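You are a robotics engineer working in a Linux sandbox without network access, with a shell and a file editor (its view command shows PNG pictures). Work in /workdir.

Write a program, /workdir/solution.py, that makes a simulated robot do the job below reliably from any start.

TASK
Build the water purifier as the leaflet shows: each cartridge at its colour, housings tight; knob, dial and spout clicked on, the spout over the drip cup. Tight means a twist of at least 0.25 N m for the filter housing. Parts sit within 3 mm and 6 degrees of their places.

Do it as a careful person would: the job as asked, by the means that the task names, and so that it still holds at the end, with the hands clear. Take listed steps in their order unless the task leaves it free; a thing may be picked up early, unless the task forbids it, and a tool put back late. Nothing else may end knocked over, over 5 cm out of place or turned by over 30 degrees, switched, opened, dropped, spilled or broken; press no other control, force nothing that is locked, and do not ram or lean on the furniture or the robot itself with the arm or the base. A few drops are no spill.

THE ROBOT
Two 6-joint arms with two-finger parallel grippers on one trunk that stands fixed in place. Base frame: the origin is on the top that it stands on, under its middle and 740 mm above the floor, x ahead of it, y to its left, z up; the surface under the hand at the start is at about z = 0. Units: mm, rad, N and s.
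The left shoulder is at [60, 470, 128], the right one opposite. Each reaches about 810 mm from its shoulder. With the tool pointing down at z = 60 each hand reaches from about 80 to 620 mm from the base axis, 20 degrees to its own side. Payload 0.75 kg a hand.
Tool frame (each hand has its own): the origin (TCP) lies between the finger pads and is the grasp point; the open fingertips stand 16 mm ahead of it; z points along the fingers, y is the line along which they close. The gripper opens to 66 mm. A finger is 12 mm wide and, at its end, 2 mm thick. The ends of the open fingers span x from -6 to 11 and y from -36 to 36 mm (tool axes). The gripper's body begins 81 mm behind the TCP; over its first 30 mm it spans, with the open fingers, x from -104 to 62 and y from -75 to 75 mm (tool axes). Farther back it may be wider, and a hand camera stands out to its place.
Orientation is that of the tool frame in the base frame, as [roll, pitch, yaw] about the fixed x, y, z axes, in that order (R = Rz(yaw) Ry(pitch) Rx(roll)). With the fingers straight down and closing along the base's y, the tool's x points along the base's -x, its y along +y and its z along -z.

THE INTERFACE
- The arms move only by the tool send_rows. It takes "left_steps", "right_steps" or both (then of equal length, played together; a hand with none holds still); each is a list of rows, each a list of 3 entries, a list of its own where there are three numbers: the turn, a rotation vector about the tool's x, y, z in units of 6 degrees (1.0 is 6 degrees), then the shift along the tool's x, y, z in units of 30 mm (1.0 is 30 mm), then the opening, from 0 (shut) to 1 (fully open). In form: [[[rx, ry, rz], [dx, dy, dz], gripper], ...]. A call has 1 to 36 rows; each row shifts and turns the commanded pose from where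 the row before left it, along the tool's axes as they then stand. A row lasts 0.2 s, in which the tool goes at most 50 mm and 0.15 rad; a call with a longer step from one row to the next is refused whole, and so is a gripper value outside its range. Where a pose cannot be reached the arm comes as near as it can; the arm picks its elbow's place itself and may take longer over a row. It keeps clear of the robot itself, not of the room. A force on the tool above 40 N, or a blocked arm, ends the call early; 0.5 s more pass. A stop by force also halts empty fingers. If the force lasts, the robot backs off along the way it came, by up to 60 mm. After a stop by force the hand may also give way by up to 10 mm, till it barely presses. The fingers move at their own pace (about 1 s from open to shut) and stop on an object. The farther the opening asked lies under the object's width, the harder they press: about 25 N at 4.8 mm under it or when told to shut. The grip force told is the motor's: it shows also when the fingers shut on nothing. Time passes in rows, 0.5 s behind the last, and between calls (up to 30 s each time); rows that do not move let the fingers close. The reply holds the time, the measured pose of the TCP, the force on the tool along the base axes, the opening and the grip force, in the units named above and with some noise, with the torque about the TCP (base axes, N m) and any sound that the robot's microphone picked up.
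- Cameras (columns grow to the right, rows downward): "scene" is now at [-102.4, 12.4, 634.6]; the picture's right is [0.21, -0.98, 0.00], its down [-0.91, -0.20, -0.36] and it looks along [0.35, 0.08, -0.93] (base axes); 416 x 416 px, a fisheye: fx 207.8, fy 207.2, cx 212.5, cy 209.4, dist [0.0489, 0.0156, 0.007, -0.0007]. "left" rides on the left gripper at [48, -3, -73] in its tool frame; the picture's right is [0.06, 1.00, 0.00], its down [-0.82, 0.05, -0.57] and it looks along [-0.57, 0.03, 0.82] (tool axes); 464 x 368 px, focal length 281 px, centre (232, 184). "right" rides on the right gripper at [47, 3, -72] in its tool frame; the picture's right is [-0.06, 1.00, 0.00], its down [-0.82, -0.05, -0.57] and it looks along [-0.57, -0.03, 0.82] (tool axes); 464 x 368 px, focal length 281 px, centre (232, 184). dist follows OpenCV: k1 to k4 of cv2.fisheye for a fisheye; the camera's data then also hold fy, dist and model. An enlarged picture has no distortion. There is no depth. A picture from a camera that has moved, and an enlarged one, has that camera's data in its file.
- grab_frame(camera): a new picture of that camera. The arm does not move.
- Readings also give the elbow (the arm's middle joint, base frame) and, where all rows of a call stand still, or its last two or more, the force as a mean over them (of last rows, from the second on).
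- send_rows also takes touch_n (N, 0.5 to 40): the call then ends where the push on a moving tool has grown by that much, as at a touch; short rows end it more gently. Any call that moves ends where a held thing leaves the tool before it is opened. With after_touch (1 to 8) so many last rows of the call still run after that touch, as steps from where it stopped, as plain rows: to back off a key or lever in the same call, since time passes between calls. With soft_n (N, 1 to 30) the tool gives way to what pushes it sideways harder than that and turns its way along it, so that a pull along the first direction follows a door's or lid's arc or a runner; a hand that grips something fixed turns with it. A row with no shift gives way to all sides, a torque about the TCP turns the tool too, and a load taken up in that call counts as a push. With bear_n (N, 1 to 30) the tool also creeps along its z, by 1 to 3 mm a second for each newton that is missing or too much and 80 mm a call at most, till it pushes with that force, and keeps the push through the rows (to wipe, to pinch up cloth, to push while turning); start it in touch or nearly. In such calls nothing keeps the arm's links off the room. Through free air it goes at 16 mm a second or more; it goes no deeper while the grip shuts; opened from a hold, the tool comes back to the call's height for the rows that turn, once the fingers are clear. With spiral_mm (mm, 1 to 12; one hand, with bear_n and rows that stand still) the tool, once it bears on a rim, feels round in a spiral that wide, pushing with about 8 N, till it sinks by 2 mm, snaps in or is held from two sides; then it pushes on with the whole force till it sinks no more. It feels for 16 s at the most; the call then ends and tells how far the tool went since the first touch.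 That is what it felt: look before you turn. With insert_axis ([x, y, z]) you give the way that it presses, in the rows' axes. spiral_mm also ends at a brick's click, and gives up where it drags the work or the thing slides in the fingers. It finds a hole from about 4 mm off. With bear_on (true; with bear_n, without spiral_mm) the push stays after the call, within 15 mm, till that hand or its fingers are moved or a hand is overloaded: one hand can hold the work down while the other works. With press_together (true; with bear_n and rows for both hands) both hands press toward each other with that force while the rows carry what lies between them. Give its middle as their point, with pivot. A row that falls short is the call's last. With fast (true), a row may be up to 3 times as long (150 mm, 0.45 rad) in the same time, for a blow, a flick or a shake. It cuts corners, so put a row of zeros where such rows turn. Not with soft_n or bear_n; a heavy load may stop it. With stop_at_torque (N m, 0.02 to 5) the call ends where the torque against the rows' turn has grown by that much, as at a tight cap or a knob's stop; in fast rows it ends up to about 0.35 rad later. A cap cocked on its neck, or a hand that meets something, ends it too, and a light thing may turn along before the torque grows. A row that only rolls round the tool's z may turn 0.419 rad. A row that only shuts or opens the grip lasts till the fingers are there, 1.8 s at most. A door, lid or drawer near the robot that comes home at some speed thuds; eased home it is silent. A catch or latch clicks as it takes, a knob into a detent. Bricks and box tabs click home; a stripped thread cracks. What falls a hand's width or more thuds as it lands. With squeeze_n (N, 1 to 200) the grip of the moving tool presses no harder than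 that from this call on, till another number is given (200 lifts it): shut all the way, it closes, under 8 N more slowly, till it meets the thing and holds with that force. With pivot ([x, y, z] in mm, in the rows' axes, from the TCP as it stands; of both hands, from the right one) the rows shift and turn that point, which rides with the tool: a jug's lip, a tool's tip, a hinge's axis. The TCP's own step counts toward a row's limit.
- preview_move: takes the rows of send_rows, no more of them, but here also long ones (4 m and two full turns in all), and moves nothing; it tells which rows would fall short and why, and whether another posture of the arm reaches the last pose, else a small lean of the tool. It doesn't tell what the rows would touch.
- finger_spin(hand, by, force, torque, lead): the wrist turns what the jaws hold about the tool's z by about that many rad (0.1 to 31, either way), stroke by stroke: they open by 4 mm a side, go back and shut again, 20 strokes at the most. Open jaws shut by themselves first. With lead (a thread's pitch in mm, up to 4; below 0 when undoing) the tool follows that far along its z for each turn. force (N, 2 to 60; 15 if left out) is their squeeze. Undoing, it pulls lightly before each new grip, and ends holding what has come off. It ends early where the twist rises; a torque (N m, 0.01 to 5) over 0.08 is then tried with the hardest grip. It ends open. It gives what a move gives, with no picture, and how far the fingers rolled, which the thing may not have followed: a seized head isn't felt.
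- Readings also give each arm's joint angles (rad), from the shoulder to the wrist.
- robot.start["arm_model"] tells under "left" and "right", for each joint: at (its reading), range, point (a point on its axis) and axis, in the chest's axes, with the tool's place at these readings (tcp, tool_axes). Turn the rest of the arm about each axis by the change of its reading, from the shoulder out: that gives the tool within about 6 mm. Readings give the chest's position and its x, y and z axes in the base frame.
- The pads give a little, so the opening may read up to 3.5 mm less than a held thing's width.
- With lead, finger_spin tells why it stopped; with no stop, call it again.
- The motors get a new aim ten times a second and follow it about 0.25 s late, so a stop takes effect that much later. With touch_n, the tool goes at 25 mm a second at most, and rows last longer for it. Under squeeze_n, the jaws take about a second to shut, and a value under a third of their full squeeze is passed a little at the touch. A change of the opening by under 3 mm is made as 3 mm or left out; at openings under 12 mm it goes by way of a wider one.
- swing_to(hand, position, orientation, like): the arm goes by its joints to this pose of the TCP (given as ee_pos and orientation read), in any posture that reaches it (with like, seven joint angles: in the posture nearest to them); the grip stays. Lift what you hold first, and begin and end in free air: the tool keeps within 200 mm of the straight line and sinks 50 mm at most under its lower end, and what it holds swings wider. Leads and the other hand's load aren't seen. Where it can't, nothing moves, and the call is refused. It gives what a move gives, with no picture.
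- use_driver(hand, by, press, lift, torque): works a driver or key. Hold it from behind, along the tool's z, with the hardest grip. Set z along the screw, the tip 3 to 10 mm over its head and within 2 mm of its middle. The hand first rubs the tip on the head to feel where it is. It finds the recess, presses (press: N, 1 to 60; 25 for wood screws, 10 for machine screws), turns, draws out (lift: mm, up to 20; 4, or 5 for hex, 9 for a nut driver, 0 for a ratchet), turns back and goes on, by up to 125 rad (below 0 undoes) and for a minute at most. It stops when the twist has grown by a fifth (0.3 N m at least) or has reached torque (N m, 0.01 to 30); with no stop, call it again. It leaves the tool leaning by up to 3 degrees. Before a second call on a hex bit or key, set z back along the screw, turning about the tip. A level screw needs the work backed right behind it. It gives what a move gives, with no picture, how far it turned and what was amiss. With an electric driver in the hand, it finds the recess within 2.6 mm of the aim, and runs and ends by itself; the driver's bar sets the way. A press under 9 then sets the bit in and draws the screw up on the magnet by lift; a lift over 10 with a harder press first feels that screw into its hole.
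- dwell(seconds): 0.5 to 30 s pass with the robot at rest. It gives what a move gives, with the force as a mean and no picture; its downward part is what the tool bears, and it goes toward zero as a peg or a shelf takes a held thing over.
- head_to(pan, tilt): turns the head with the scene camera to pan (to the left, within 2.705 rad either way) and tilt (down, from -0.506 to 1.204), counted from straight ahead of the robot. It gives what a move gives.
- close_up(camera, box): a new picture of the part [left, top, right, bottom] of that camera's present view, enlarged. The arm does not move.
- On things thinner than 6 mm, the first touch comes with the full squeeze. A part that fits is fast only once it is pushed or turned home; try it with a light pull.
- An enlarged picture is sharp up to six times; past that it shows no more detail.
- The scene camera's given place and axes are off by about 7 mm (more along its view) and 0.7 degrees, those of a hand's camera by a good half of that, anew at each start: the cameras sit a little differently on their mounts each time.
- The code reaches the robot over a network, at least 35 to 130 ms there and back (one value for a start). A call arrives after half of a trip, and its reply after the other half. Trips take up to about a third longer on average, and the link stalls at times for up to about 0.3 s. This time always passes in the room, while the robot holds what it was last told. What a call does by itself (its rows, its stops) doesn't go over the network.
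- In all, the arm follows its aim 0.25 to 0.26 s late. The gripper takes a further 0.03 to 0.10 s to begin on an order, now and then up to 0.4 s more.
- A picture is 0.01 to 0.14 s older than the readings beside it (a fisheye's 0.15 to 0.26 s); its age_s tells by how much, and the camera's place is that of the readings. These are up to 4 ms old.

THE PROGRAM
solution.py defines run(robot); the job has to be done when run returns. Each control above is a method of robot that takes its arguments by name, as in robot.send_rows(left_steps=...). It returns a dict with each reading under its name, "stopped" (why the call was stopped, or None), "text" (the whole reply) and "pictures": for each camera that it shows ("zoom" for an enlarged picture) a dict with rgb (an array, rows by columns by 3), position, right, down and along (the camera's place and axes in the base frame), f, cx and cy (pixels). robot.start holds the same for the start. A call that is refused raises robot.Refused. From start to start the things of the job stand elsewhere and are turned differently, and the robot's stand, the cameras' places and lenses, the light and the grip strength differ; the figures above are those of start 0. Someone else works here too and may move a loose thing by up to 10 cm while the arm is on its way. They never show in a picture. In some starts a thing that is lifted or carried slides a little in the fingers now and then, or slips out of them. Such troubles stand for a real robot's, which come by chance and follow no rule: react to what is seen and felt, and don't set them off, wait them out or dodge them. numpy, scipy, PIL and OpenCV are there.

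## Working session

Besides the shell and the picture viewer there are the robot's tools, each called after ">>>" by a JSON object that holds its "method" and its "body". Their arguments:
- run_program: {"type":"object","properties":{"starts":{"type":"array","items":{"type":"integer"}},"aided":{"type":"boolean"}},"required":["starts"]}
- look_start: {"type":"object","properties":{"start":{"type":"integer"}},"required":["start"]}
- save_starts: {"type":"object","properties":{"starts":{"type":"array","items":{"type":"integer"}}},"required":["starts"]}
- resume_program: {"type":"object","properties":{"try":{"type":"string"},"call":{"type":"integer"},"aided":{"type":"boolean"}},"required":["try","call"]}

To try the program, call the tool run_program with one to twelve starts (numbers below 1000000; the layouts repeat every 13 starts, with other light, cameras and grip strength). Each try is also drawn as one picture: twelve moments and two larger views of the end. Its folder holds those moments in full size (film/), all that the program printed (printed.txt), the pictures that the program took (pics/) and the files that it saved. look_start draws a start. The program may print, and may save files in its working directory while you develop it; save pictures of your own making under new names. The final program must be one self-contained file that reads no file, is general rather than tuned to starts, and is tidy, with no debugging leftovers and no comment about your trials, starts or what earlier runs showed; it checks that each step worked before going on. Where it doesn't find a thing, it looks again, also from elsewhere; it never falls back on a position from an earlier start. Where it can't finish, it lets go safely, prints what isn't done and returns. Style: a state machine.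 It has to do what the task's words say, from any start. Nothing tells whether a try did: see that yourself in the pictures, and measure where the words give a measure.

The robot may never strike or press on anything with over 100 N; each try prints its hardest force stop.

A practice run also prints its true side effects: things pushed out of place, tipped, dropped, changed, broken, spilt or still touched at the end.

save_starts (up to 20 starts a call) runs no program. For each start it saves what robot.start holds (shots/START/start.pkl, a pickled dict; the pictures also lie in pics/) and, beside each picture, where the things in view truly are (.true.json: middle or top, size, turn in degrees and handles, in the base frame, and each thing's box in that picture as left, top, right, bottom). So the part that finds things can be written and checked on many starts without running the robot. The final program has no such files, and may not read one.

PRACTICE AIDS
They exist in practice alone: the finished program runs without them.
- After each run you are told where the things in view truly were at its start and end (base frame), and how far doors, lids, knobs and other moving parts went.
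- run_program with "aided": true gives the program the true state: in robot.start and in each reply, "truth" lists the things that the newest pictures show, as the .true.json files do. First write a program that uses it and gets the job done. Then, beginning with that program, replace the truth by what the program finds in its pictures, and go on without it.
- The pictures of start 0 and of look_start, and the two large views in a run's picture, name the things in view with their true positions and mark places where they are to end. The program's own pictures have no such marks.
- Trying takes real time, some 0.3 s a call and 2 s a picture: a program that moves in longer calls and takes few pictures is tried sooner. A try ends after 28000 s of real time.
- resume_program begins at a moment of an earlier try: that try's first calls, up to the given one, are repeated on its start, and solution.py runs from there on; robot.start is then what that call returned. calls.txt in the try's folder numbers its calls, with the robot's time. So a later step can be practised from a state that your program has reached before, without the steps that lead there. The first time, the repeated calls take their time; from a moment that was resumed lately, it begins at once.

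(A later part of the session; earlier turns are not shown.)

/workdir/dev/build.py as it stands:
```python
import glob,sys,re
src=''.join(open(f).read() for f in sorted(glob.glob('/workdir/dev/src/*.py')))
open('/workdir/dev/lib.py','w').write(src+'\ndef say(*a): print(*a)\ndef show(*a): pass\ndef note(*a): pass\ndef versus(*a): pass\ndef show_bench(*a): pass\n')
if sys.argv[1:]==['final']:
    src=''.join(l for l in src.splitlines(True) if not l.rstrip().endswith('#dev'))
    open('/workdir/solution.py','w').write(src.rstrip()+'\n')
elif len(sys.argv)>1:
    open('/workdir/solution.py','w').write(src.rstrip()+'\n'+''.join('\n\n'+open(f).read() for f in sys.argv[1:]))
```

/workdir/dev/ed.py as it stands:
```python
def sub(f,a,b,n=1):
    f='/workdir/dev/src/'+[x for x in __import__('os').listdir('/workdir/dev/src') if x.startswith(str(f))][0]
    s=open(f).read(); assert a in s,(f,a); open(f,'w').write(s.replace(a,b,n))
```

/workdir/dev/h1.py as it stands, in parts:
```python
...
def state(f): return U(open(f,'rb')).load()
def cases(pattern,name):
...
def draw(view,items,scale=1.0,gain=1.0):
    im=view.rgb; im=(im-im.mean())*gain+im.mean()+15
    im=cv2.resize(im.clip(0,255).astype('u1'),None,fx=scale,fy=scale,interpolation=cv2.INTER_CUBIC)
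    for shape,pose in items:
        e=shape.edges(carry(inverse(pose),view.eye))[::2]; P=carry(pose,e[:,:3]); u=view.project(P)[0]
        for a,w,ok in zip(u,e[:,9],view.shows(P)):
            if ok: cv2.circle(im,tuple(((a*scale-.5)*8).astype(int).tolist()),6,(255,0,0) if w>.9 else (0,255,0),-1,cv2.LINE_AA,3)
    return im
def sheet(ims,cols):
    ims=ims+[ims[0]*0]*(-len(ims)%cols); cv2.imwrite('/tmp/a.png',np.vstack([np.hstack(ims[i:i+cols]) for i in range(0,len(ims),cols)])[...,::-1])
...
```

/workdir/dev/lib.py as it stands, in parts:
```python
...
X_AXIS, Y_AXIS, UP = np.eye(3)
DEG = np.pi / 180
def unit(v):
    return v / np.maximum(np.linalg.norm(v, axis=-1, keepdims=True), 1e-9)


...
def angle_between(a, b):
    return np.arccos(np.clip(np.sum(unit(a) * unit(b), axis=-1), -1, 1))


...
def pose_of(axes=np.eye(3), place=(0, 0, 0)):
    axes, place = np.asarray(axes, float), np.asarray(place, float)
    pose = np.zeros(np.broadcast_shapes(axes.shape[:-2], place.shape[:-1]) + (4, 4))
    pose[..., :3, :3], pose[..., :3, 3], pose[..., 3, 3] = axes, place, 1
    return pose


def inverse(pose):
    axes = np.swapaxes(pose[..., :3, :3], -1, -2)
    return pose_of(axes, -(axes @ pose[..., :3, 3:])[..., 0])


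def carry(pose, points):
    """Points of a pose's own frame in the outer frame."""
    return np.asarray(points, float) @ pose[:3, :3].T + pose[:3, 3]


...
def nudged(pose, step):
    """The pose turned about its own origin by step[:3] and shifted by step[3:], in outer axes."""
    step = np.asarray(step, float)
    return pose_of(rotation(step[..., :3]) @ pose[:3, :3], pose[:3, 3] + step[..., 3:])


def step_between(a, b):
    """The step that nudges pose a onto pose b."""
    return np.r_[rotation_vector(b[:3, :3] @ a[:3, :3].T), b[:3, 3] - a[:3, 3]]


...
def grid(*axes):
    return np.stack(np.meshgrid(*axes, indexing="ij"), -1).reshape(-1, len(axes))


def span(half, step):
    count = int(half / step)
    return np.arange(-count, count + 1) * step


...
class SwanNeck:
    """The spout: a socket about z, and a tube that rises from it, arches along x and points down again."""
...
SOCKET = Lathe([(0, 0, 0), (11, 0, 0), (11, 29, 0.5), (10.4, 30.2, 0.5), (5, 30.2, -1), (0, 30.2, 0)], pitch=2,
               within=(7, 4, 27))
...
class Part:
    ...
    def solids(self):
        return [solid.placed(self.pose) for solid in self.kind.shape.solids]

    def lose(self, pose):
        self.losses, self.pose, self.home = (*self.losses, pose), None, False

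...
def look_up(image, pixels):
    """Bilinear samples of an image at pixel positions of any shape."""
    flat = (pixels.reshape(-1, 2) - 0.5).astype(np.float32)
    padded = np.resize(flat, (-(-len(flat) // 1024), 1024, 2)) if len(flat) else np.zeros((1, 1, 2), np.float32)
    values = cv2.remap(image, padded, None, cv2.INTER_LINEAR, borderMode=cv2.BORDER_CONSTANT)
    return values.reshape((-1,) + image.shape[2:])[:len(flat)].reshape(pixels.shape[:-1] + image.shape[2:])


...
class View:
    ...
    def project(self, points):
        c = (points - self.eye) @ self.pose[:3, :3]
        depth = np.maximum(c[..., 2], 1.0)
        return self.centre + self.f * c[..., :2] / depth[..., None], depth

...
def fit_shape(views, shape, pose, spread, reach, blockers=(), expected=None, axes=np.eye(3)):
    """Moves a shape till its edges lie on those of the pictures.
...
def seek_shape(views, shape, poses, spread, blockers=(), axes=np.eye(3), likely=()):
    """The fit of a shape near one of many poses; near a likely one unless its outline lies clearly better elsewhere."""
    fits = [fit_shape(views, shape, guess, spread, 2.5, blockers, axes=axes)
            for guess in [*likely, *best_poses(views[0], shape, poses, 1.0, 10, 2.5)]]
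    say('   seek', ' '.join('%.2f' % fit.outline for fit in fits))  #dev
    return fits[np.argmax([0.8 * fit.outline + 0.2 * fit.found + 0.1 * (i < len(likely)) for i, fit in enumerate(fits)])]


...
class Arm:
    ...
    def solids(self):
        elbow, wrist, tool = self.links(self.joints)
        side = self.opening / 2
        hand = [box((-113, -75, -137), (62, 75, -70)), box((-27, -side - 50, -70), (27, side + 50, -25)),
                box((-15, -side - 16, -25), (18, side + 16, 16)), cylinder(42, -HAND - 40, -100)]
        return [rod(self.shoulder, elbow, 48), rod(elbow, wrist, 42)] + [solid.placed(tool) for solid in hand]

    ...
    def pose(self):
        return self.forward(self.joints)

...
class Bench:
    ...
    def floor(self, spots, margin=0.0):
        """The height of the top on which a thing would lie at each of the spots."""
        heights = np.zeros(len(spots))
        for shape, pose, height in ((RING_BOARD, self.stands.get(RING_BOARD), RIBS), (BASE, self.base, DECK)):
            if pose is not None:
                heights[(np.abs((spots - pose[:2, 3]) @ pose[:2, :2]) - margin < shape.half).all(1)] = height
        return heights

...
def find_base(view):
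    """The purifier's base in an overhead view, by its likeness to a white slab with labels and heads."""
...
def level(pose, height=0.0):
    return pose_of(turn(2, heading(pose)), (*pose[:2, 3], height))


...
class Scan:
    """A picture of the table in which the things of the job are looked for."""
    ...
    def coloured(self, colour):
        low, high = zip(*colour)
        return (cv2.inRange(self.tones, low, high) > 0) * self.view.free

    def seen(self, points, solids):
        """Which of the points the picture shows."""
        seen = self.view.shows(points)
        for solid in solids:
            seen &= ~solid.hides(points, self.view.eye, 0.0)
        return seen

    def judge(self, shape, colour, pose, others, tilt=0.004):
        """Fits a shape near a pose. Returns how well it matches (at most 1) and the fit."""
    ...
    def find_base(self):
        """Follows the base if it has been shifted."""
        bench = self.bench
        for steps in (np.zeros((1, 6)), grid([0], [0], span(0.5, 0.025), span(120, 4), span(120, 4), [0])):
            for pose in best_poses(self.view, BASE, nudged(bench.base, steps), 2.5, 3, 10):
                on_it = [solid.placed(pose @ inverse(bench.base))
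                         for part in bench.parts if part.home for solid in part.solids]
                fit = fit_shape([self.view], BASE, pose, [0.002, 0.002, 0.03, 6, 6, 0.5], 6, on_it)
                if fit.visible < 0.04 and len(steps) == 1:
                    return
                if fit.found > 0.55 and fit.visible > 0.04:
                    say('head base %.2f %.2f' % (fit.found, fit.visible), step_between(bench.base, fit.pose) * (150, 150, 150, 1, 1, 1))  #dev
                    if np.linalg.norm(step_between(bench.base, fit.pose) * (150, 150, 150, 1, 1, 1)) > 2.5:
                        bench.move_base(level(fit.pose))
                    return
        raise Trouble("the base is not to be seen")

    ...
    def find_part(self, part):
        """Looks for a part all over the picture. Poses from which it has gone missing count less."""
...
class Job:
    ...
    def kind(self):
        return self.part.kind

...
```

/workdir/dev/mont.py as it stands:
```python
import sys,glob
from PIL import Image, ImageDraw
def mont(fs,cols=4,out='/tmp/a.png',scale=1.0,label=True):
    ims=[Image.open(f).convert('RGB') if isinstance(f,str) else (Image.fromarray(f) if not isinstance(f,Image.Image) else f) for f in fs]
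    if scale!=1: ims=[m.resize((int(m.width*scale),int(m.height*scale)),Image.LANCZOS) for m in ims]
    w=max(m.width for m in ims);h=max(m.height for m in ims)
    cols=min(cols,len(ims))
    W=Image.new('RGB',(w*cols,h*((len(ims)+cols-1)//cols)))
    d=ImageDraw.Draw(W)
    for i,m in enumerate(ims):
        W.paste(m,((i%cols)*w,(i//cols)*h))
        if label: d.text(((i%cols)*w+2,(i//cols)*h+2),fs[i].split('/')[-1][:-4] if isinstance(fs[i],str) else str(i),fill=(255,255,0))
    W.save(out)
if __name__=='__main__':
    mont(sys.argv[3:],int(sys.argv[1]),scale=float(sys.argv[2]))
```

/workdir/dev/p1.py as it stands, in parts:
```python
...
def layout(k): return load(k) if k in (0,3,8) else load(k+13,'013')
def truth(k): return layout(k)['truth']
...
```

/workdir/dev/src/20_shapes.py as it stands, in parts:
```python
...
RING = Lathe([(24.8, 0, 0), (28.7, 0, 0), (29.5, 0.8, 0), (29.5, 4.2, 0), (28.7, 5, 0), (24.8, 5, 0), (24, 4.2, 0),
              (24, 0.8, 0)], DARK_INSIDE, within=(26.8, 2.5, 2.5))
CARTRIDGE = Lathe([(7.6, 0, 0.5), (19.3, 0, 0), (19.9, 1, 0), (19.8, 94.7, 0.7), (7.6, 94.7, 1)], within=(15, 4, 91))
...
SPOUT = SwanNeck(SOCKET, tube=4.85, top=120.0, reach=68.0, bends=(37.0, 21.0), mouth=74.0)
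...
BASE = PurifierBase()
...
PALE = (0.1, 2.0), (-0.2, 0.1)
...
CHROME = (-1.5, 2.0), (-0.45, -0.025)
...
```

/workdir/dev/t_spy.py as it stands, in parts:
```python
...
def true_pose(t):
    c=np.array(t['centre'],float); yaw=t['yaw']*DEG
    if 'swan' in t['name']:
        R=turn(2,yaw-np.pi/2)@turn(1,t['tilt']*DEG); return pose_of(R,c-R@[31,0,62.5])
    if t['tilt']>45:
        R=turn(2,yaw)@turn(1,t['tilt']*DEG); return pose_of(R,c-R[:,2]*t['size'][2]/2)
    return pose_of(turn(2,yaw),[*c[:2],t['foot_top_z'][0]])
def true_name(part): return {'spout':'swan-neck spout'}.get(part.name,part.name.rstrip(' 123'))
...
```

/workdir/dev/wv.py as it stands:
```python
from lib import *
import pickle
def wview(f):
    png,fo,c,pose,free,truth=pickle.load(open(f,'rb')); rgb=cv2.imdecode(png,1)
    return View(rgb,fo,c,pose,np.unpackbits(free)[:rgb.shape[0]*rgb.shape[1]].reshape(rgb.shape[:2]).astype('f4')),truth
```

```bash
cd /workdir/dev; cat > d2.py <<'E'
from h1 import *
import lib,time
if '-v' not in sys.argv: lib.say=lambda *a:0
ims=[]
for pat in [a for a in sys.argv[1:] if a!='-v']:
  for d in sorted(glob.glob('/workdir/runs/'+pat)):
    S=sorted(glob.glob(d+'/s[0-9]*.pkl'),key=os.path.getmtime); N=[int(f.split('/')[-1][1:5]) for f in S]; done=[]
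    for w in sorted(glob.glob(d+'/w[0-9]*bench.pkl')):
        n=int(w.split('/')[-1][1:5]); view,T=wview(w)
        if not T: continue
        base=next(t for t in T if 'base' in t['name'])
        job=state([s for s,k in zip(S,N) if k<n][-1])[0]; bench=job.bench; fix=bench.base@inverse(true_pose(base))
        for t in T:
            P=[p for p in bench.parts if true_name(p)==t['name'] and not p.home]
            if not P: continue
            c=carry(fix,t['centre'])
            if any(p.pose is not None and true_name(p)==t['name'] and np.linalg.norm(carry(p.pose,p.kind.shape.centre)-c)<9 for p in bench.parts) and t['tilt'] in(0,1,2,3,4,89,90,91): continue
            if any(np.linalg.norm(c-x)<2 for x in done): continue
            done.append(c)
            p=min(P,key=lambda p:0 if p.pose is None else np.linalg.norm(p.pose[:3,3]-c)/100)
            p.lose(pose_of(place=c+(30,20,40))); t0=time.time()
            sc=Scan(view,bench); sc.find_part(p)
            r=None if p.pose is None else (carry(p.pose,p.kind.shape.centre)-c,round(angle_between(p.pose[:3,2],UP)/DEG),round(sc.judge(p.kind.shape,p.colour,p.pose,bench.solids(p),.01)[0],2))
            print(w[14:],t['name'],carry(inverse(bench.base),c).round(),t['foot_top_z'],t['tilt'],'->',r,'%.0fs'%(time.time()-t0),flush=True)
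            im=draw(view,[] if p.pose is None else [(p.kind.shape,p.pose)],2); u=(view.project(c)[0]*2).astype(int)+150
            ims.append(np.pad(im,((150,150),(150,150),(0,0)))[u[1]-130:u[1]+130,u[0]-130:u[0]+130])
sheet(ims,6)
E
python3 d2.py 039_start44 028_start1[45] 029_start35 029_start29 029_start30 039_start100[14] 2>&1 | cut -c1-200
```

```text
039_start44/w0098_bench.pkl sealing ring [-105.   25.   40.] [21.0, 59.0] 23 -> (array([ 1.86, -0.58, -2.41]), 23, np.float64(0.92)) 2s
039_start44/w0132_bench.pkl sealing ring [-111.   15.   44.] [23.0, 65.0] 35 -> (array([11.26, -5.93, -5.3 ]), 23, np.float64(0.82)) 3s
039_start44/w0132_bench.pkl sealing ring [-109.   26.   40.] [21.0, 59.0] 23 -> (array([-2.73, -1.31,  3.26]), 23, np.float64(0.8)) 2s
039_start44/w0181_bench.pkl sealing ring [-130.    2.   38.] [24.0, 52.0] 20 -> (array([16.3 , 83.75, -4.94]), 84, np.float64(0.78)) 3s
039_start44/w0181_bench.pkl sealing ring [-116.   34.   36.] [28.0, 44.0] 11 -> (array([-17.22, 103.15,   3.55]), 84, np.float64(0.64)) 2s
039_start44/w0222_bench.pkl sealing ring [-134.    3.   38.] [23.0, 52.0] 19 -> (array([13.31, 75.16, -6.15]), 84, np.float64(0.8)) 3s
039_start44/w0222_bench.pkl sealing ring [-115.   35.   29.] [26.0, 31.0] 0 -> (array([-18.38,  99.77,   8.4 ]), 84, np.float64(0.72)) 2s
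039_start44/w0262_bench.pkl sealing ring [-142.    7.   38.] [22.0, 53.0] 19 -> (array([ 4.93, 67.57, -4.85]), 84, np.float64(0.75)) 3s
039_start44/w0310_bench.pkl sealing ring [-167.   15.   25.] [-1.0, 50.0] 53 -> (array([-6.  , 64.18,  8.01]), 85, np.float64(0.77)) 3s
028_start14/w0272_bench.pkl sealing ring [-187.   89.    3.] [0.0, 5.0] 0 -> (array([-1.7 ,  0.52, -0.54]), 0, np.float64(0.99)) 2s
028_start15/w0158_bench.pkl sealing ring [-124.  107.    3.] [0.0, 5.0] 180 -> (array([-0.12, -0.74, -0.58]), 0, np.float64(0.97)) 2s
028_start15/w0208_bench.pkl sealing ring [-358.  -93.    3.] [0.0, 5.0] 180 -> (array([-0.53, -1.91, -0.53]), 0, np.float64(1.0)) 2s
028_start15/w0224_bench.pkl sealing ring [-436.  -96.    3.] [0.0, 5.0] 180 -> (array([-0.9 , -1.95, -0.53]), 0, np.float64(1.0)) 2s
028_start15/w0284_bench.pkl sealing ring [-356.  -89.    3.] [0.0, 5.0] 180 -> (array([-0.92, -1.47, -0.54]), 0, np.float64(1.0)) 2s
029_start35/w0059_bench.pkl filter housing [  55. -449.   29.] [-2.0, 59.0] 91 -> (array([ 0.51,  0.03, -0.46]), 90, np.float64(0.65)) 14s
029_start35/w0084_bench.pkl sealing ring [ 8. 80. 25.] [-6.0, 55.0] 55 -> (array([-1.16, -0.21,  1.08]), 55, np.float64(0.89)) 2s
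029_start35/w0116_bench.pkl sealing ring [ 240. 1624. -710.] [-740.0, -681.0] 90 -> None 1s
029_start29/w0333_bench.pkl filter housing [-33.  30.  99.] [42.0, 155.0] 0 -> None 5s
029_start29/w0333_bench.pkl filter housing [  60. -542.   29.] [-2.0, 59.0] 91 -> None 5s
029_start29/w0389_bench.pkl filter housing [-31.  34.  98.] [41.0, 154.0] 0 -> (array([  65.99, -561.61,  -69.78]), 90, np.float64(0.45)) 6s
029_start29/w0389_bench.pkl filter housing [-104. -491.   57.] [0.0, 113.0] 0 -> (array([ 26.61, -32.99, -28.78]), 90, np.float64(0.45)) 5s
029_start29/w0479_bench.pkl filter housing [ -30. -497.   29.] [-9.0, 66.0] 91 -> (array([ 1.53,  2.16, -0.46]), 90, np.float64(0.78)) 11s
029_start30/w0209_bench.pkl sealing ring [ -8. -69.  29.] [26.0, 31.0] 0 -> (array([ 0.84,  0.44, -0.55]), 0, np.float64(0.88)) 2s
029_start30/w0475_bench.pkl filter housing [-31.  34.  97.] [41.0, 154.0] 0 -> (array([ 1.74, -0.1 ,  0.48]), 0, np.float64(0.67)) 9s
029_start30/w0532_bench.pkl filter housing [ 383. -119.   57.] [0.0, 113.0] 0 -> (array([144.28, 417.78,  40.46]), 0, np.float64(0.69)) 11s
029_start30/w0591_bench.pkl filter housing [ 380. -118.   57.] [0.0, 113.0] 0 -> (array([-0.8 , -0.46, -0.47]), 0, np.float64(0.64)) 11s
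029_start30/w0591_bench.pkl filter housing [-31.  34.  88.] [31.0, 144.0] 0 -> None 9s
039_start1001/w0141_bench.pkl swan-neck spout [127.  -0.  98.] [32.0, 164.0] 5 -> (array([ 2.72,  2.37, -4.81]), 5, np.float64(0.44)) 15s
039_start1001/w0218_bench.pkl sealing ring [  59. -380.   17.] [14.0, 19.0] 0 -> (array([-9.43, -1.69, -0.53]), 0, np.float64(0.91)) 2s
039_start1001/w0218_bench.pkl carbon cartridge [-177.  467.   48.] [0.0, 95.0] 0 -> (array([ 9.81, -0.8 , -0.83]), 0, np.float64(0.98)) 5s
039_start1001/w0218_bench.pkl sealing ring [ 108. -456.   17.] [14.0, 19.0] 0 -> (array([-11.03,  -2.  ,  -0.53]), 0, np.float64(0.93)) 2s
039_start1001/w0218_bench.pkl drip grille [ -49. -472.    5.] [0.0, 9.0] 0 -> (array([-9.91,  2.81, -0.55]), 0, np.float64(0.92)) 5s
039_start1001/w0218_bench.pkl flow knob [ 70. 340.  10.] [0.0, 20.0] 0 -> (array([ 6.3 , -7.96, -0.03]), 0, np.float64(0.91)) 2s
039_start1001/w0268_bench.pkl sealing ring [ -18. -316.   17.] [14.0, 19.0] 0 -> (array([-30.39,  -0.87,  -0.56]), 0, np.float64(0.91)) 2s
039_start1001/w0268_bench.pkl sealing ring [  27. -394.   17.] [14.0, 19.0] 0 -> (array([-34.78,  -0.96,  -0.51]), 0, np.float64(0.9)) 2s
039_start1001/w0268_bench.pkl carbon cartridge [-164.  464.   48.] [0.0, 95.0] 0 -> (array([10.43, -4.15, -0.83]), 0, np.float64(0.98)) 5s
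039_start1001/w0268_bench.pkl sealing ring [  72. -472.   17.] [14.0, 19.0] 0 -> (array([-39.06,  -1.68,  -0.52]), 0, np.float64(0.93)) 2s
039_start1001/w0268_bench.pkl drip cup [-24. 256.  11.] [0.0, 22.0] 0 -> (array([ -1.43, -10.84,   1.3 ]), 177, np.float64(0.89)) 8s
039_start1001/w0268_bench.pkl drip grille [ -85. -480.    5.] [0.0, 9.0] 0 -> (array([-36.41,   7.56,  -0.55]), 0, np.float64(0.92)) 5s
039_start1001/w0268_bench.pkl swan-neck spout [128.   4.  99.] [36.0, 161.0] 0 -> None 15s
039_start1001/w0268_bench.pkl flow knob [ 76. 324.  10.] [0.0, 20.0] 0 -> (array([  0.43, -16.46,  -0.04]), 0, np.float64(0.92)) 2s
039_start1001/w0268_bench.pkl month dial [-45. 328.   7.] [0.0, 14.0] 0 -> (array([ 2.17, -9.75, -0.01]), 0, np.float64(0.88)) 2s
039_start1001/w0286_bench.pkl swan-neck spout [128.   4.  99.] [36.0, 161.0] 0 -> (array([-5.23,  3.77, -1.64]), 0, np.float64(0.53)) 15s
039_start1004/w0147_bench.pkl sealing ring [132. 201.  17.] [14.0, 19.0] 0 -> (array([ 20.85, -13.92,  -0.54]), 0, np.float64(0.93)) 2s
039_start1004/w0147_bench.pkl sediment cartridge [   7. -413.   48.] [0.0, 95.0] 0 -> (array([-20.39, -13.22,  -1.  ]), 1, np.float64(0.97)) 5s
039_start1004/w0147_bench.pkl sealing ring [146. 290.  17.] [14.0, 19.0] 0 -> (array([ 26.49, -13.91,  -0.53]), 0, np.float64(0.93)) 2s
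039_start1004/w0147_bench.pkl carbon cartridge [ -65. -484.   48.] [0.0, 95.0] 0 -> (array([-26.3 ,  -7.94,  -0.89]), 0, np.float64(0.99)) 5s
039_start1004/w0147_bench.pkl sealing ring [160. 379.  17.] [14.0, 19.0] 0 -> (array([ 32.32, -13.94,  -0.53]), 0, np.float64(0.95)) 2s
039_start1004/w0147_bench.pkl membrane cartridge [ -26. -283.   48.] [0.0, 95.0] 0 -> (array([-13.34,  -8.76,  -0.77]), 0, np.float64(0.99)) 4s
039_start1004/w0147_bench.pkl drip cup [ 248. -365.   11.] [0.0, 22.0] 0 -> (array([-12.77, -28.67,  -0.03]), 0, np.float64(0.82)) 9s
039_start1004/w0147_bench.pkl drip grille [-72. 245.   5.] [0.0, 9.0] 0 -> (array([21.85,  0.77,  0.95]), 171, np.float64(1.0)) 5s
039_start1004/w0147_bench.pkl filter housing [ 159. -247.   29.] [-2.0, 59.0] 91 -> (array([ -5.79, -21.78,  -1.04]), 90, np.float64(0.87)) 9s
039_start1004/w0147_bench.pkl filter housing [  91. -341.   57.] [0.0, 113.0] 0 -> (array([-16.72, -16.08,  -0.02]), 1, np.float64(0.58)) 17s
039_start1004/w0147_bench.pkl filter housing [  93. -528.   29.] [-2.0, 59.0] 91 -> (array([-26.37, -21.09,  -1.74]), 91, np.float64(0.85)) 14s
039_start1004/w0147_bench.pkl swan-neck spout [124.  -0.  98.] [33.0, 164.0] 4 -> None 14s
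039_start1004/w0147_bench.pkl flow knob [215. -61.  10.] [0.0, 20.0] 0 -> (array([  6.06, -22.8 ,  -0.1 ]), 0, np.float64(0.76)) 2s
039_start1004/w0147_bench.pkl month dial [-201. -294.    7.] [0.0, 14.0] 0 -> (array([-15.76,   3.5 ,  -0.01]), 0, np.float64(0.89)) 2s
039_start1004/w0165_bench.pkl swan-neck spout [124.  -0.  98.] [33.0, 164.0] 4 -> (array([-2.05, -2.24, -0.9 ]), 0, np.float64(0.38)) 14s
Traceback (most recent call last):
  File "/workdir/dev/d2.py", line 27, in <module>
    sheet(ims,6)
    ~~~~~^^^^^^^
  File "/workdir/dev/h1.py", line 35, in sheet
    ims=ims+[ims[0]*0]*(-len(ims)%cols); cv2.imwrite('/tmp/a.png',np.vstack([np.hstack(ims[i:i+cols]) for i in range(0,len(ims),cols)])[...,::-1])
                                                                  ~~~~~~~~~^^^^^^^^^^^^^^^^^^^^^^^^^^^^^^^^^^^^^^^^^^^^^^^^^^^^^^^^^^^^
ValueError: all the input array dimensions except for the concatenation axis must match exactly, but along dimension 1, the array at index 0 has size 1560 and the array at index 2 has size 1300
```

```bash
cd /workdir/dev; cat > e.py <<'E'
from ed import sub
sub(65,'''        return (cv2.inRange(self.tones, low, high) > 0) * self.view.free
''','''        return (cv2.inRange(self.tones, low, high) > 0) * self.telling
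''')
sub(65,'''        self.places = np.c_[self.spots, bench.floor(self.spots)]
''','''        self.places = np.c_[self.spots, bench.floor(self.spots)]
        self.telling = np.ones_like(view.free)  # how much a pixel's colour tells of a loose thing
        for label in BASE.labels[1:]:
            corners = view.project(carry(bench.base, label + grid((-34, 34), (-9, 9), [0])))[0]
            cv2.fillConvexPoly(self.telling, cv2.convexHull(corners.clip(-2e4, 2e4).astype(np.int32)), 0.45)
        self.telling *= view.free
''')
sub(65,'''        bright = cv2.morphologyEx(self.coloured(PALE),''','''        bright = cv2.morphologyEx(self.coloured(PALE),''')
sub(65,'''np.arccos(np.linspace(1, 0 if shape in (RING, CARTRIDGE) else -1, count))''','''np.arccos(np.linspace(0.99, 0 if shape in (RING, CARTRIDGE) else -0.9, count))''')
E
python3 e.py; python3 build.py; python3 d2.py 039_start44 2>&1 | cut -c1-200
cat > x.py <<'E'
from h1 import *
ims=[]
for d,n in (('039_start1001',268),('039_start1001',141),('039_start1004',147)):
    d='/workdir/runs/'+d; view,T=wview(d+'/w%04d_bench.pkl'%n)
    S=sorted(glob.glob(d+'/s[0-9]*.pkl'),key=os.path.getmtime); N=[int(f.split('/')[-1][1:5]) for f in S]
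    job=state([s for s,k in zip(S,N) if k<n][-1])[0]; bench=job.bench; sc=Scan(view,bench); sc.find_base()
    base=next(t for t in T if 'base' in t['name']); fix=bench.base@inverse(true_pose(base))
    p=bench.parts[-1]; P=fix@true_pose(next(t for t in T if 'swan' in t['name'])); O=bench.solids(p)
    s,fit=sc.judge(SPOUT,CHROME,P,O); sm=carry(fit.pose,SPOUT.samples); seen=sc.seen(sm,O)
    print(s,fit.found,fit.outline,fit.visible,look_up(sc.coloured(CHROME),view.project(sm[seen])[0]).mean(),step_between(P,fit.pose)); print(look_up(sc.tones,view.project(sm[seen])[0])[::3].T)
    u=(view.project(carry(P,SPOUT.centre))[0]*2.5).astype(int)+200
    for it in ([],[(SPOUT,fit.pose)]):
        ims.append(np.pad(draw(view,it,2.5),((200,200),(200,200),(0,0)))[u[1]-170:u[1]+170,u[0]-170:u[0]+170])
sheet(ims[::2]+ims[1::2],3)
E
python3 x.py
```

```text
039_start44/w0098_bench.pkl sealing ring [-105.   25.   40.] [21.0, 59.0] 23 -> (array([-6.45, -1.27,  7.02]), 24, np.float64(0.91)) 2s
039_start44/w0132_bench.pkl sealing ring [-111.   15.   44.] [23.0, 65.0] 35 -> (array([13.27, -5.72, -7.57]), 23, np.float64(0.86)) 2s
039_start44/w0132_bench.pkl sealing ring [-109.   26.   40.] [21.0, 59.0] 23 -> (array([-1.62, -1.17,  2.03]), 23, np.float64(0.81)) 2s
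039_start44/w0181_bench.pkl sealing ring [-130.    2.   38.] [24.0, 52.0] 20 -> (array([ 37.69,  90.12, -28.55]), 0, np.float64(1.0)) 2s
039_start44/w0181_bench.pkl sealing ring [-116.   34.   36.] [28.0, 44.0] 11 -> (array([ -6.59, 106.3 ,  -9.27]), 83, np.float64(0.76)) 2s
039_start44/w0222_bench.pkl sealing ring [-134.    3.   38.] [23.0, 52.0] 19 -> (array([13.31, 75.16, -6.15]), 84, np.float64(0.8)) 2s
039_start44/w0222_bench.pkl sealing ring [-115.   35.   29.] [26.0, 31.0] 0 -> (array([-18.39,  99.77,   8.4 ]), 84, np.float64(0.72)) 2s
039_start44/w0262_bench.pkl sealing ring [-142.    7.   38.] [22.0, 53.0] 19 -> (array([ 25.32,  73.5 , -27.46]), 0, np.float64(1.0)) 3s
039_start44/w0310_bench.pkl sealing ring [-167.   15.   25.] [-1.0, 50.0] 53 -> (array([-6.  , 64.18,  8.01]), 85, np.float64(0.77)) 3s
head base 0.82 0.94 [ -0.17  -0.07   9.49 -14.76  -6.82   0.22]
0.4525506423143161 0.5842448012524681 0.5918755690959244 0.9292730844833006 0.5809431 [ 0.01  0.    0.05  0.65 -0.13 -0.06]
[[ 0.26  0.13  0.5   0.14 -0.27 -0.08  0.05  0.48  0.25  0.57 -0.14 -0.09]
 [-0.01 -0.07 -0.05 -0.03  0.01 -0.05 -0.09 -0.02 -0.06  0.02  0.   -0.01]]
head base 0.82 0.94 [-0.14 -0.03 -0.03 -0.11 -0.03  0.13]
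0.36505296815063226 0.6448120484465344 0.650093347257007 1.000000000003937 0.42460394 [0.   0.   0.07 1.39 0.35 0.06]
[[ 0.13 -0.01  0.41 -0.   -0.28 -0.35 -0.01  0.51  0.4   0.53 -0.1  -0.17]
 [-0.08 -0.05 -0.04 -0.01  0.02 -0.02 -0.09 -0.01 -0.02  0.02  0.01  0.01]]
head base 0.86 0.94 [ 0.17  0.   -9.4   6.22 -8.14  0.26]
0.4065144686912631 0.758515942958203 0.758515942958203 0.6588693957153996 0.41430664 [-0.   -0.   -0.11  2.96  1.61 -0.43]
[[ 0.24  0.07  0.03 -0.35  0.54  0.51  0.35 -0.2   0.23  0.12]
 [-0.02  0.01 -0.   -0.04 -0.03 -0.04 -0.09 -0.09  0.01  0.03]]
```

View /tmp/a.png

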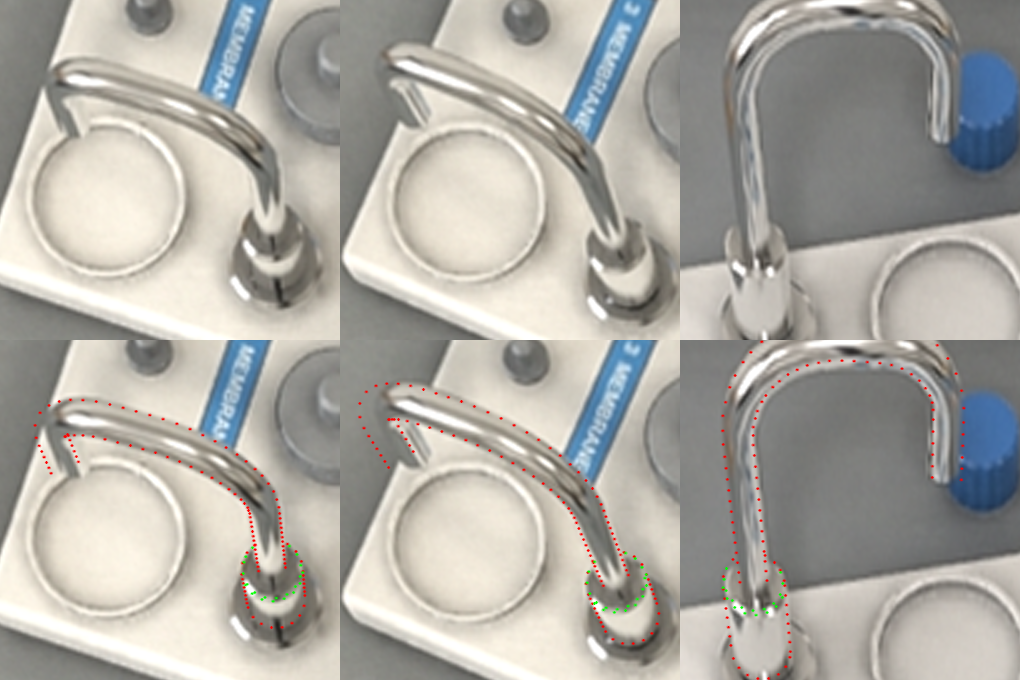

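```bash
cd /workdir/runs; ls 039_start100*/v*side.jpg | tr '\n' ' '; python3 ../dev/mont.py 3 0.8 $(ls 039_start1002/v*side.jpg 039_start1003/v*side.jpg 039_start1004/v*side.jpg 039_start1001/v*side.jpg | head -6)
```

```text
039_start1001/v0116_side.jpg 039_start1001/v0158_side.jpg 039_start1001/v0181_side.jpg 039_start1001/v0196_side.jpg 039_start1001/v0238_side.jpg 039_start1002/v0120_side.jpg 039_start1002/v0159_side.jpg 039_start1003/v0117_side.jpg 039_start1004/v0106_side.jpg 039_start1004/v0111_side.jpg 039_start1004/v0126_side.jpg 
```

View /tmp/a.png

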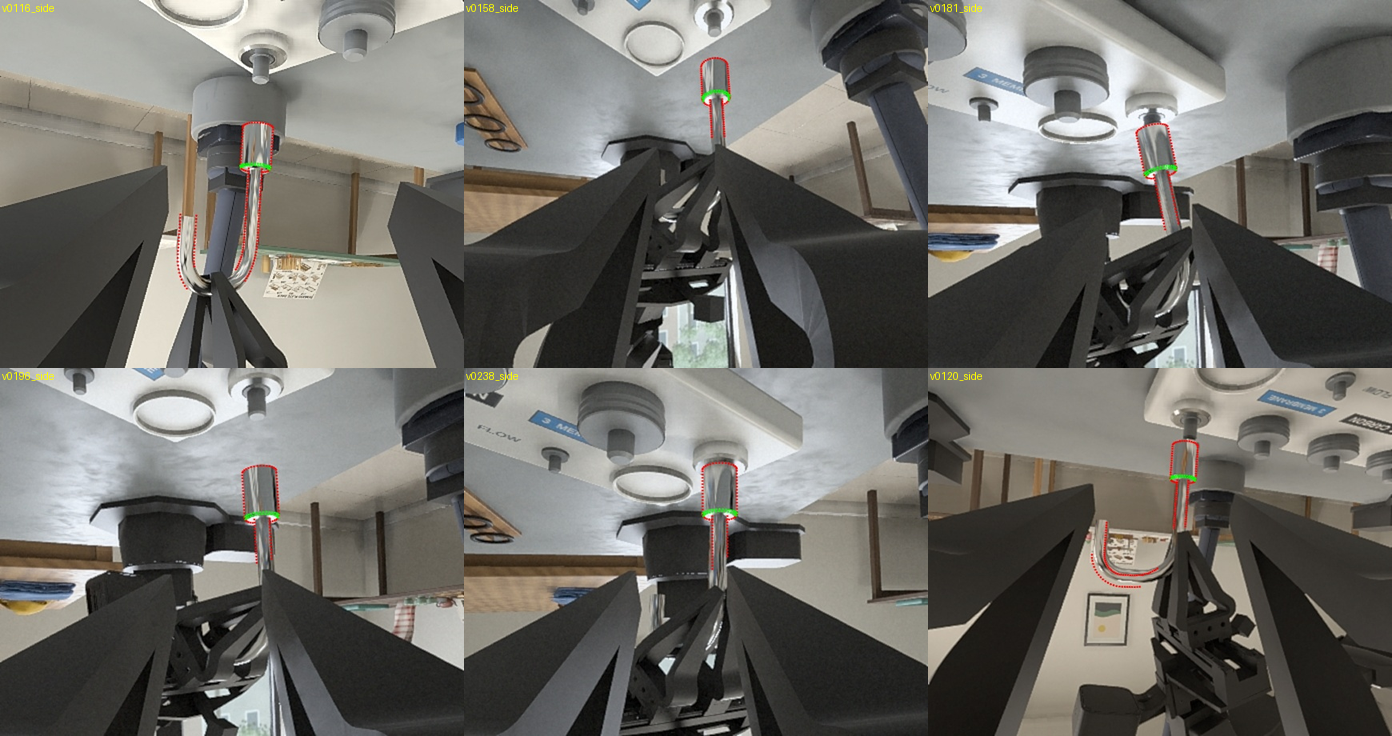

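```bash
cd /workdir/dev; cat > x.py <<'E'
from h1 import *
import lib; lib.say=lambda *a:0
C=[]
for w,job,view,t,fix,near in cases('039_start100*','spout'):
    if 'swan' not in t['name'] or 'base' in w: continue
    P=fix@true_pose(t)
    if job.grip is not None: continue
    C.append((w,view,P,job.bench.solids(job.part)))
    size=t['size']
print(size)
for k in range(13):
    from p1 import layout,truth,true_parts
    v=layout(k)['scene']; T=truth(k); t=next(t for t in T if 'swan' in t['name']); B=true_pose(next(t for t in T if 'base' in t['name']))
    fb=fit_shape([v],BASE,B,[.002,.002,.03,6,6,.5],8); C.append((str(k),v,level(fb.pose)@inverse(B)@true_pose(t),[])); print(t['size'],end=' ')
good=[]
for w,v,P,O in C:
    g=nudged(P,grid([0],[0],span(.06,.03),span(6,2),span(6,2),[0])); f=seek_shape([v],SPOUT,g,[.02,.02,.05,4,4,2],O)
    print(w[14:] or w,'%.2f %.2f'%(f.outline,f.visible),end='; ')
    if f.outline>.55 and f.visible>.5: good.append([v,f.pose,O])
def score(x):
    S=SwanNeck(SOCKET,tube=x[0],top=x[1],reach=x[2],bends=(x[3],x[4]),mouth=x[5])
    F=[fit_shape([v],S,P,[.02,.02,.05,4,4,2],2.0,O) for v,P,O in good]
    return np.mean([f.outline for f in F]),F
x=np.array([4.85,120,68,37,21,74.]); best,_=score(x); print('\n',len(good),best)
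for it in range(4):
    for i,d in enumerate([.25,1.5,1.5,3,3,3]):
        for s in(-1,1):
            while True:
                y=x.copy(); y[i]+=s*d/(1+it//2); b,F=score(y)
                if b<=best+1e-4: break
                x,best=y,b
                for g,f in zip(good,F): g[1]=f.pose
    print(x,best,flush=True)
pickle.dump((x,[(v.rgb.astype('u1'),v.f,v.centre,v.pose,P) for v,P,O in good]),open('/tmp/sp.pkl','wb'))
S=SwanNeck(SOCKET,tube=x[0],top=x[1],reach=x[2],bends=(x[3],x[4]),mouth=x[5]); ims=[]
for v,P,O in good:
    u=v.project(carry(P,S.middle))[0]; s=300/np.ptp(u,axis=0).max(); c=((u.min(0)+u.max(0))/2*s).astype(int)+200
    side=abs(unit(v.eye-P[:3,3])@P[:3,1])
    if side>.35: ims.append(np.pad(draw(v,[(S,P)],s),((200,200),(200,200),(0,0)))[c[1]-180:c[1]+180,c[0]-180:c[0]+180])
sheet(ims[:8],4)
E
time python3 x.py
```

```text
[22.0, 84.0, 125.0]
[22.0, 84.0, 125.0] [22.0, 84.0, 125.0] [22.0, 84.0, 125.0] [22.0, 84.0, 125.0] [22.0, 84.0, 125.0] [22.0, 84.0, 125.0] [22.0, 84.0, 125.0] [22.0, 84.0, 125.0] [22.0, 84.0, 125.0] [22.0, 84.0, 125.0] [22.0, 84.0, 125.0] [22.0, 84.0, 125.0] [22.0, 84.0, 125.0] 039_start1001/w0095_sight.pkl 0.84 0.42; 039_start1001/w0132_sight.pkl 0.75 0.51; 039_start1001/w0144_sight.pkl 0.86 0.91; 039_start1001/w0206_sight.pkl 0.66 0.71; 039_start1001/w0221_sight.pkl 0.85 0.68; 039_start1001/w0224_sight.pkl 0.83 0.88; 039_start1002/w0109_sight.pkl 0.75 0.92; 039_start1002/w0134_sight.pkl 0.80 0.92; 039_start1002/w0146_sight.pkl 0.74 1.00; 039_start1002/w0168_sight.pkl 0.84 0.86; 039_start1003/w0104_sight.pkl 0.86 0.70; 039_start1003/w0126_sight.pkl 0.88 0.72; 039_start1004/w0093_sight.pkl 0.70 0.92; 0 0.75 1.00; 1 0.59 1.00; 2 0.69 1.00; 3 0.66 1.00; 4 0.77 1.00; 5 0.80 1.00; 6 0.73 1.00; 7 0.81 1.00; 8 0.75 1.00; 9 0.66 1.00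; 10 0.76 1.00; 11 0.71 1.00; 12 0.71 1.00; 
 25 0.7526443064226853
[  5.1 117.   68.   37.   21.   74. ] 0.7659317100790511
[  5.1 117.   68.   37.   21.   74. ] 0.7659317100790511
[  5.1 117.   68.   37.   21.   74. ] 0.7659317100790511
[  5.1 117.   68.   37.   21.   74. ] 0.7659317100790511
real	0m32.984s
user	0m31.737s
sys	0m1.380s
```

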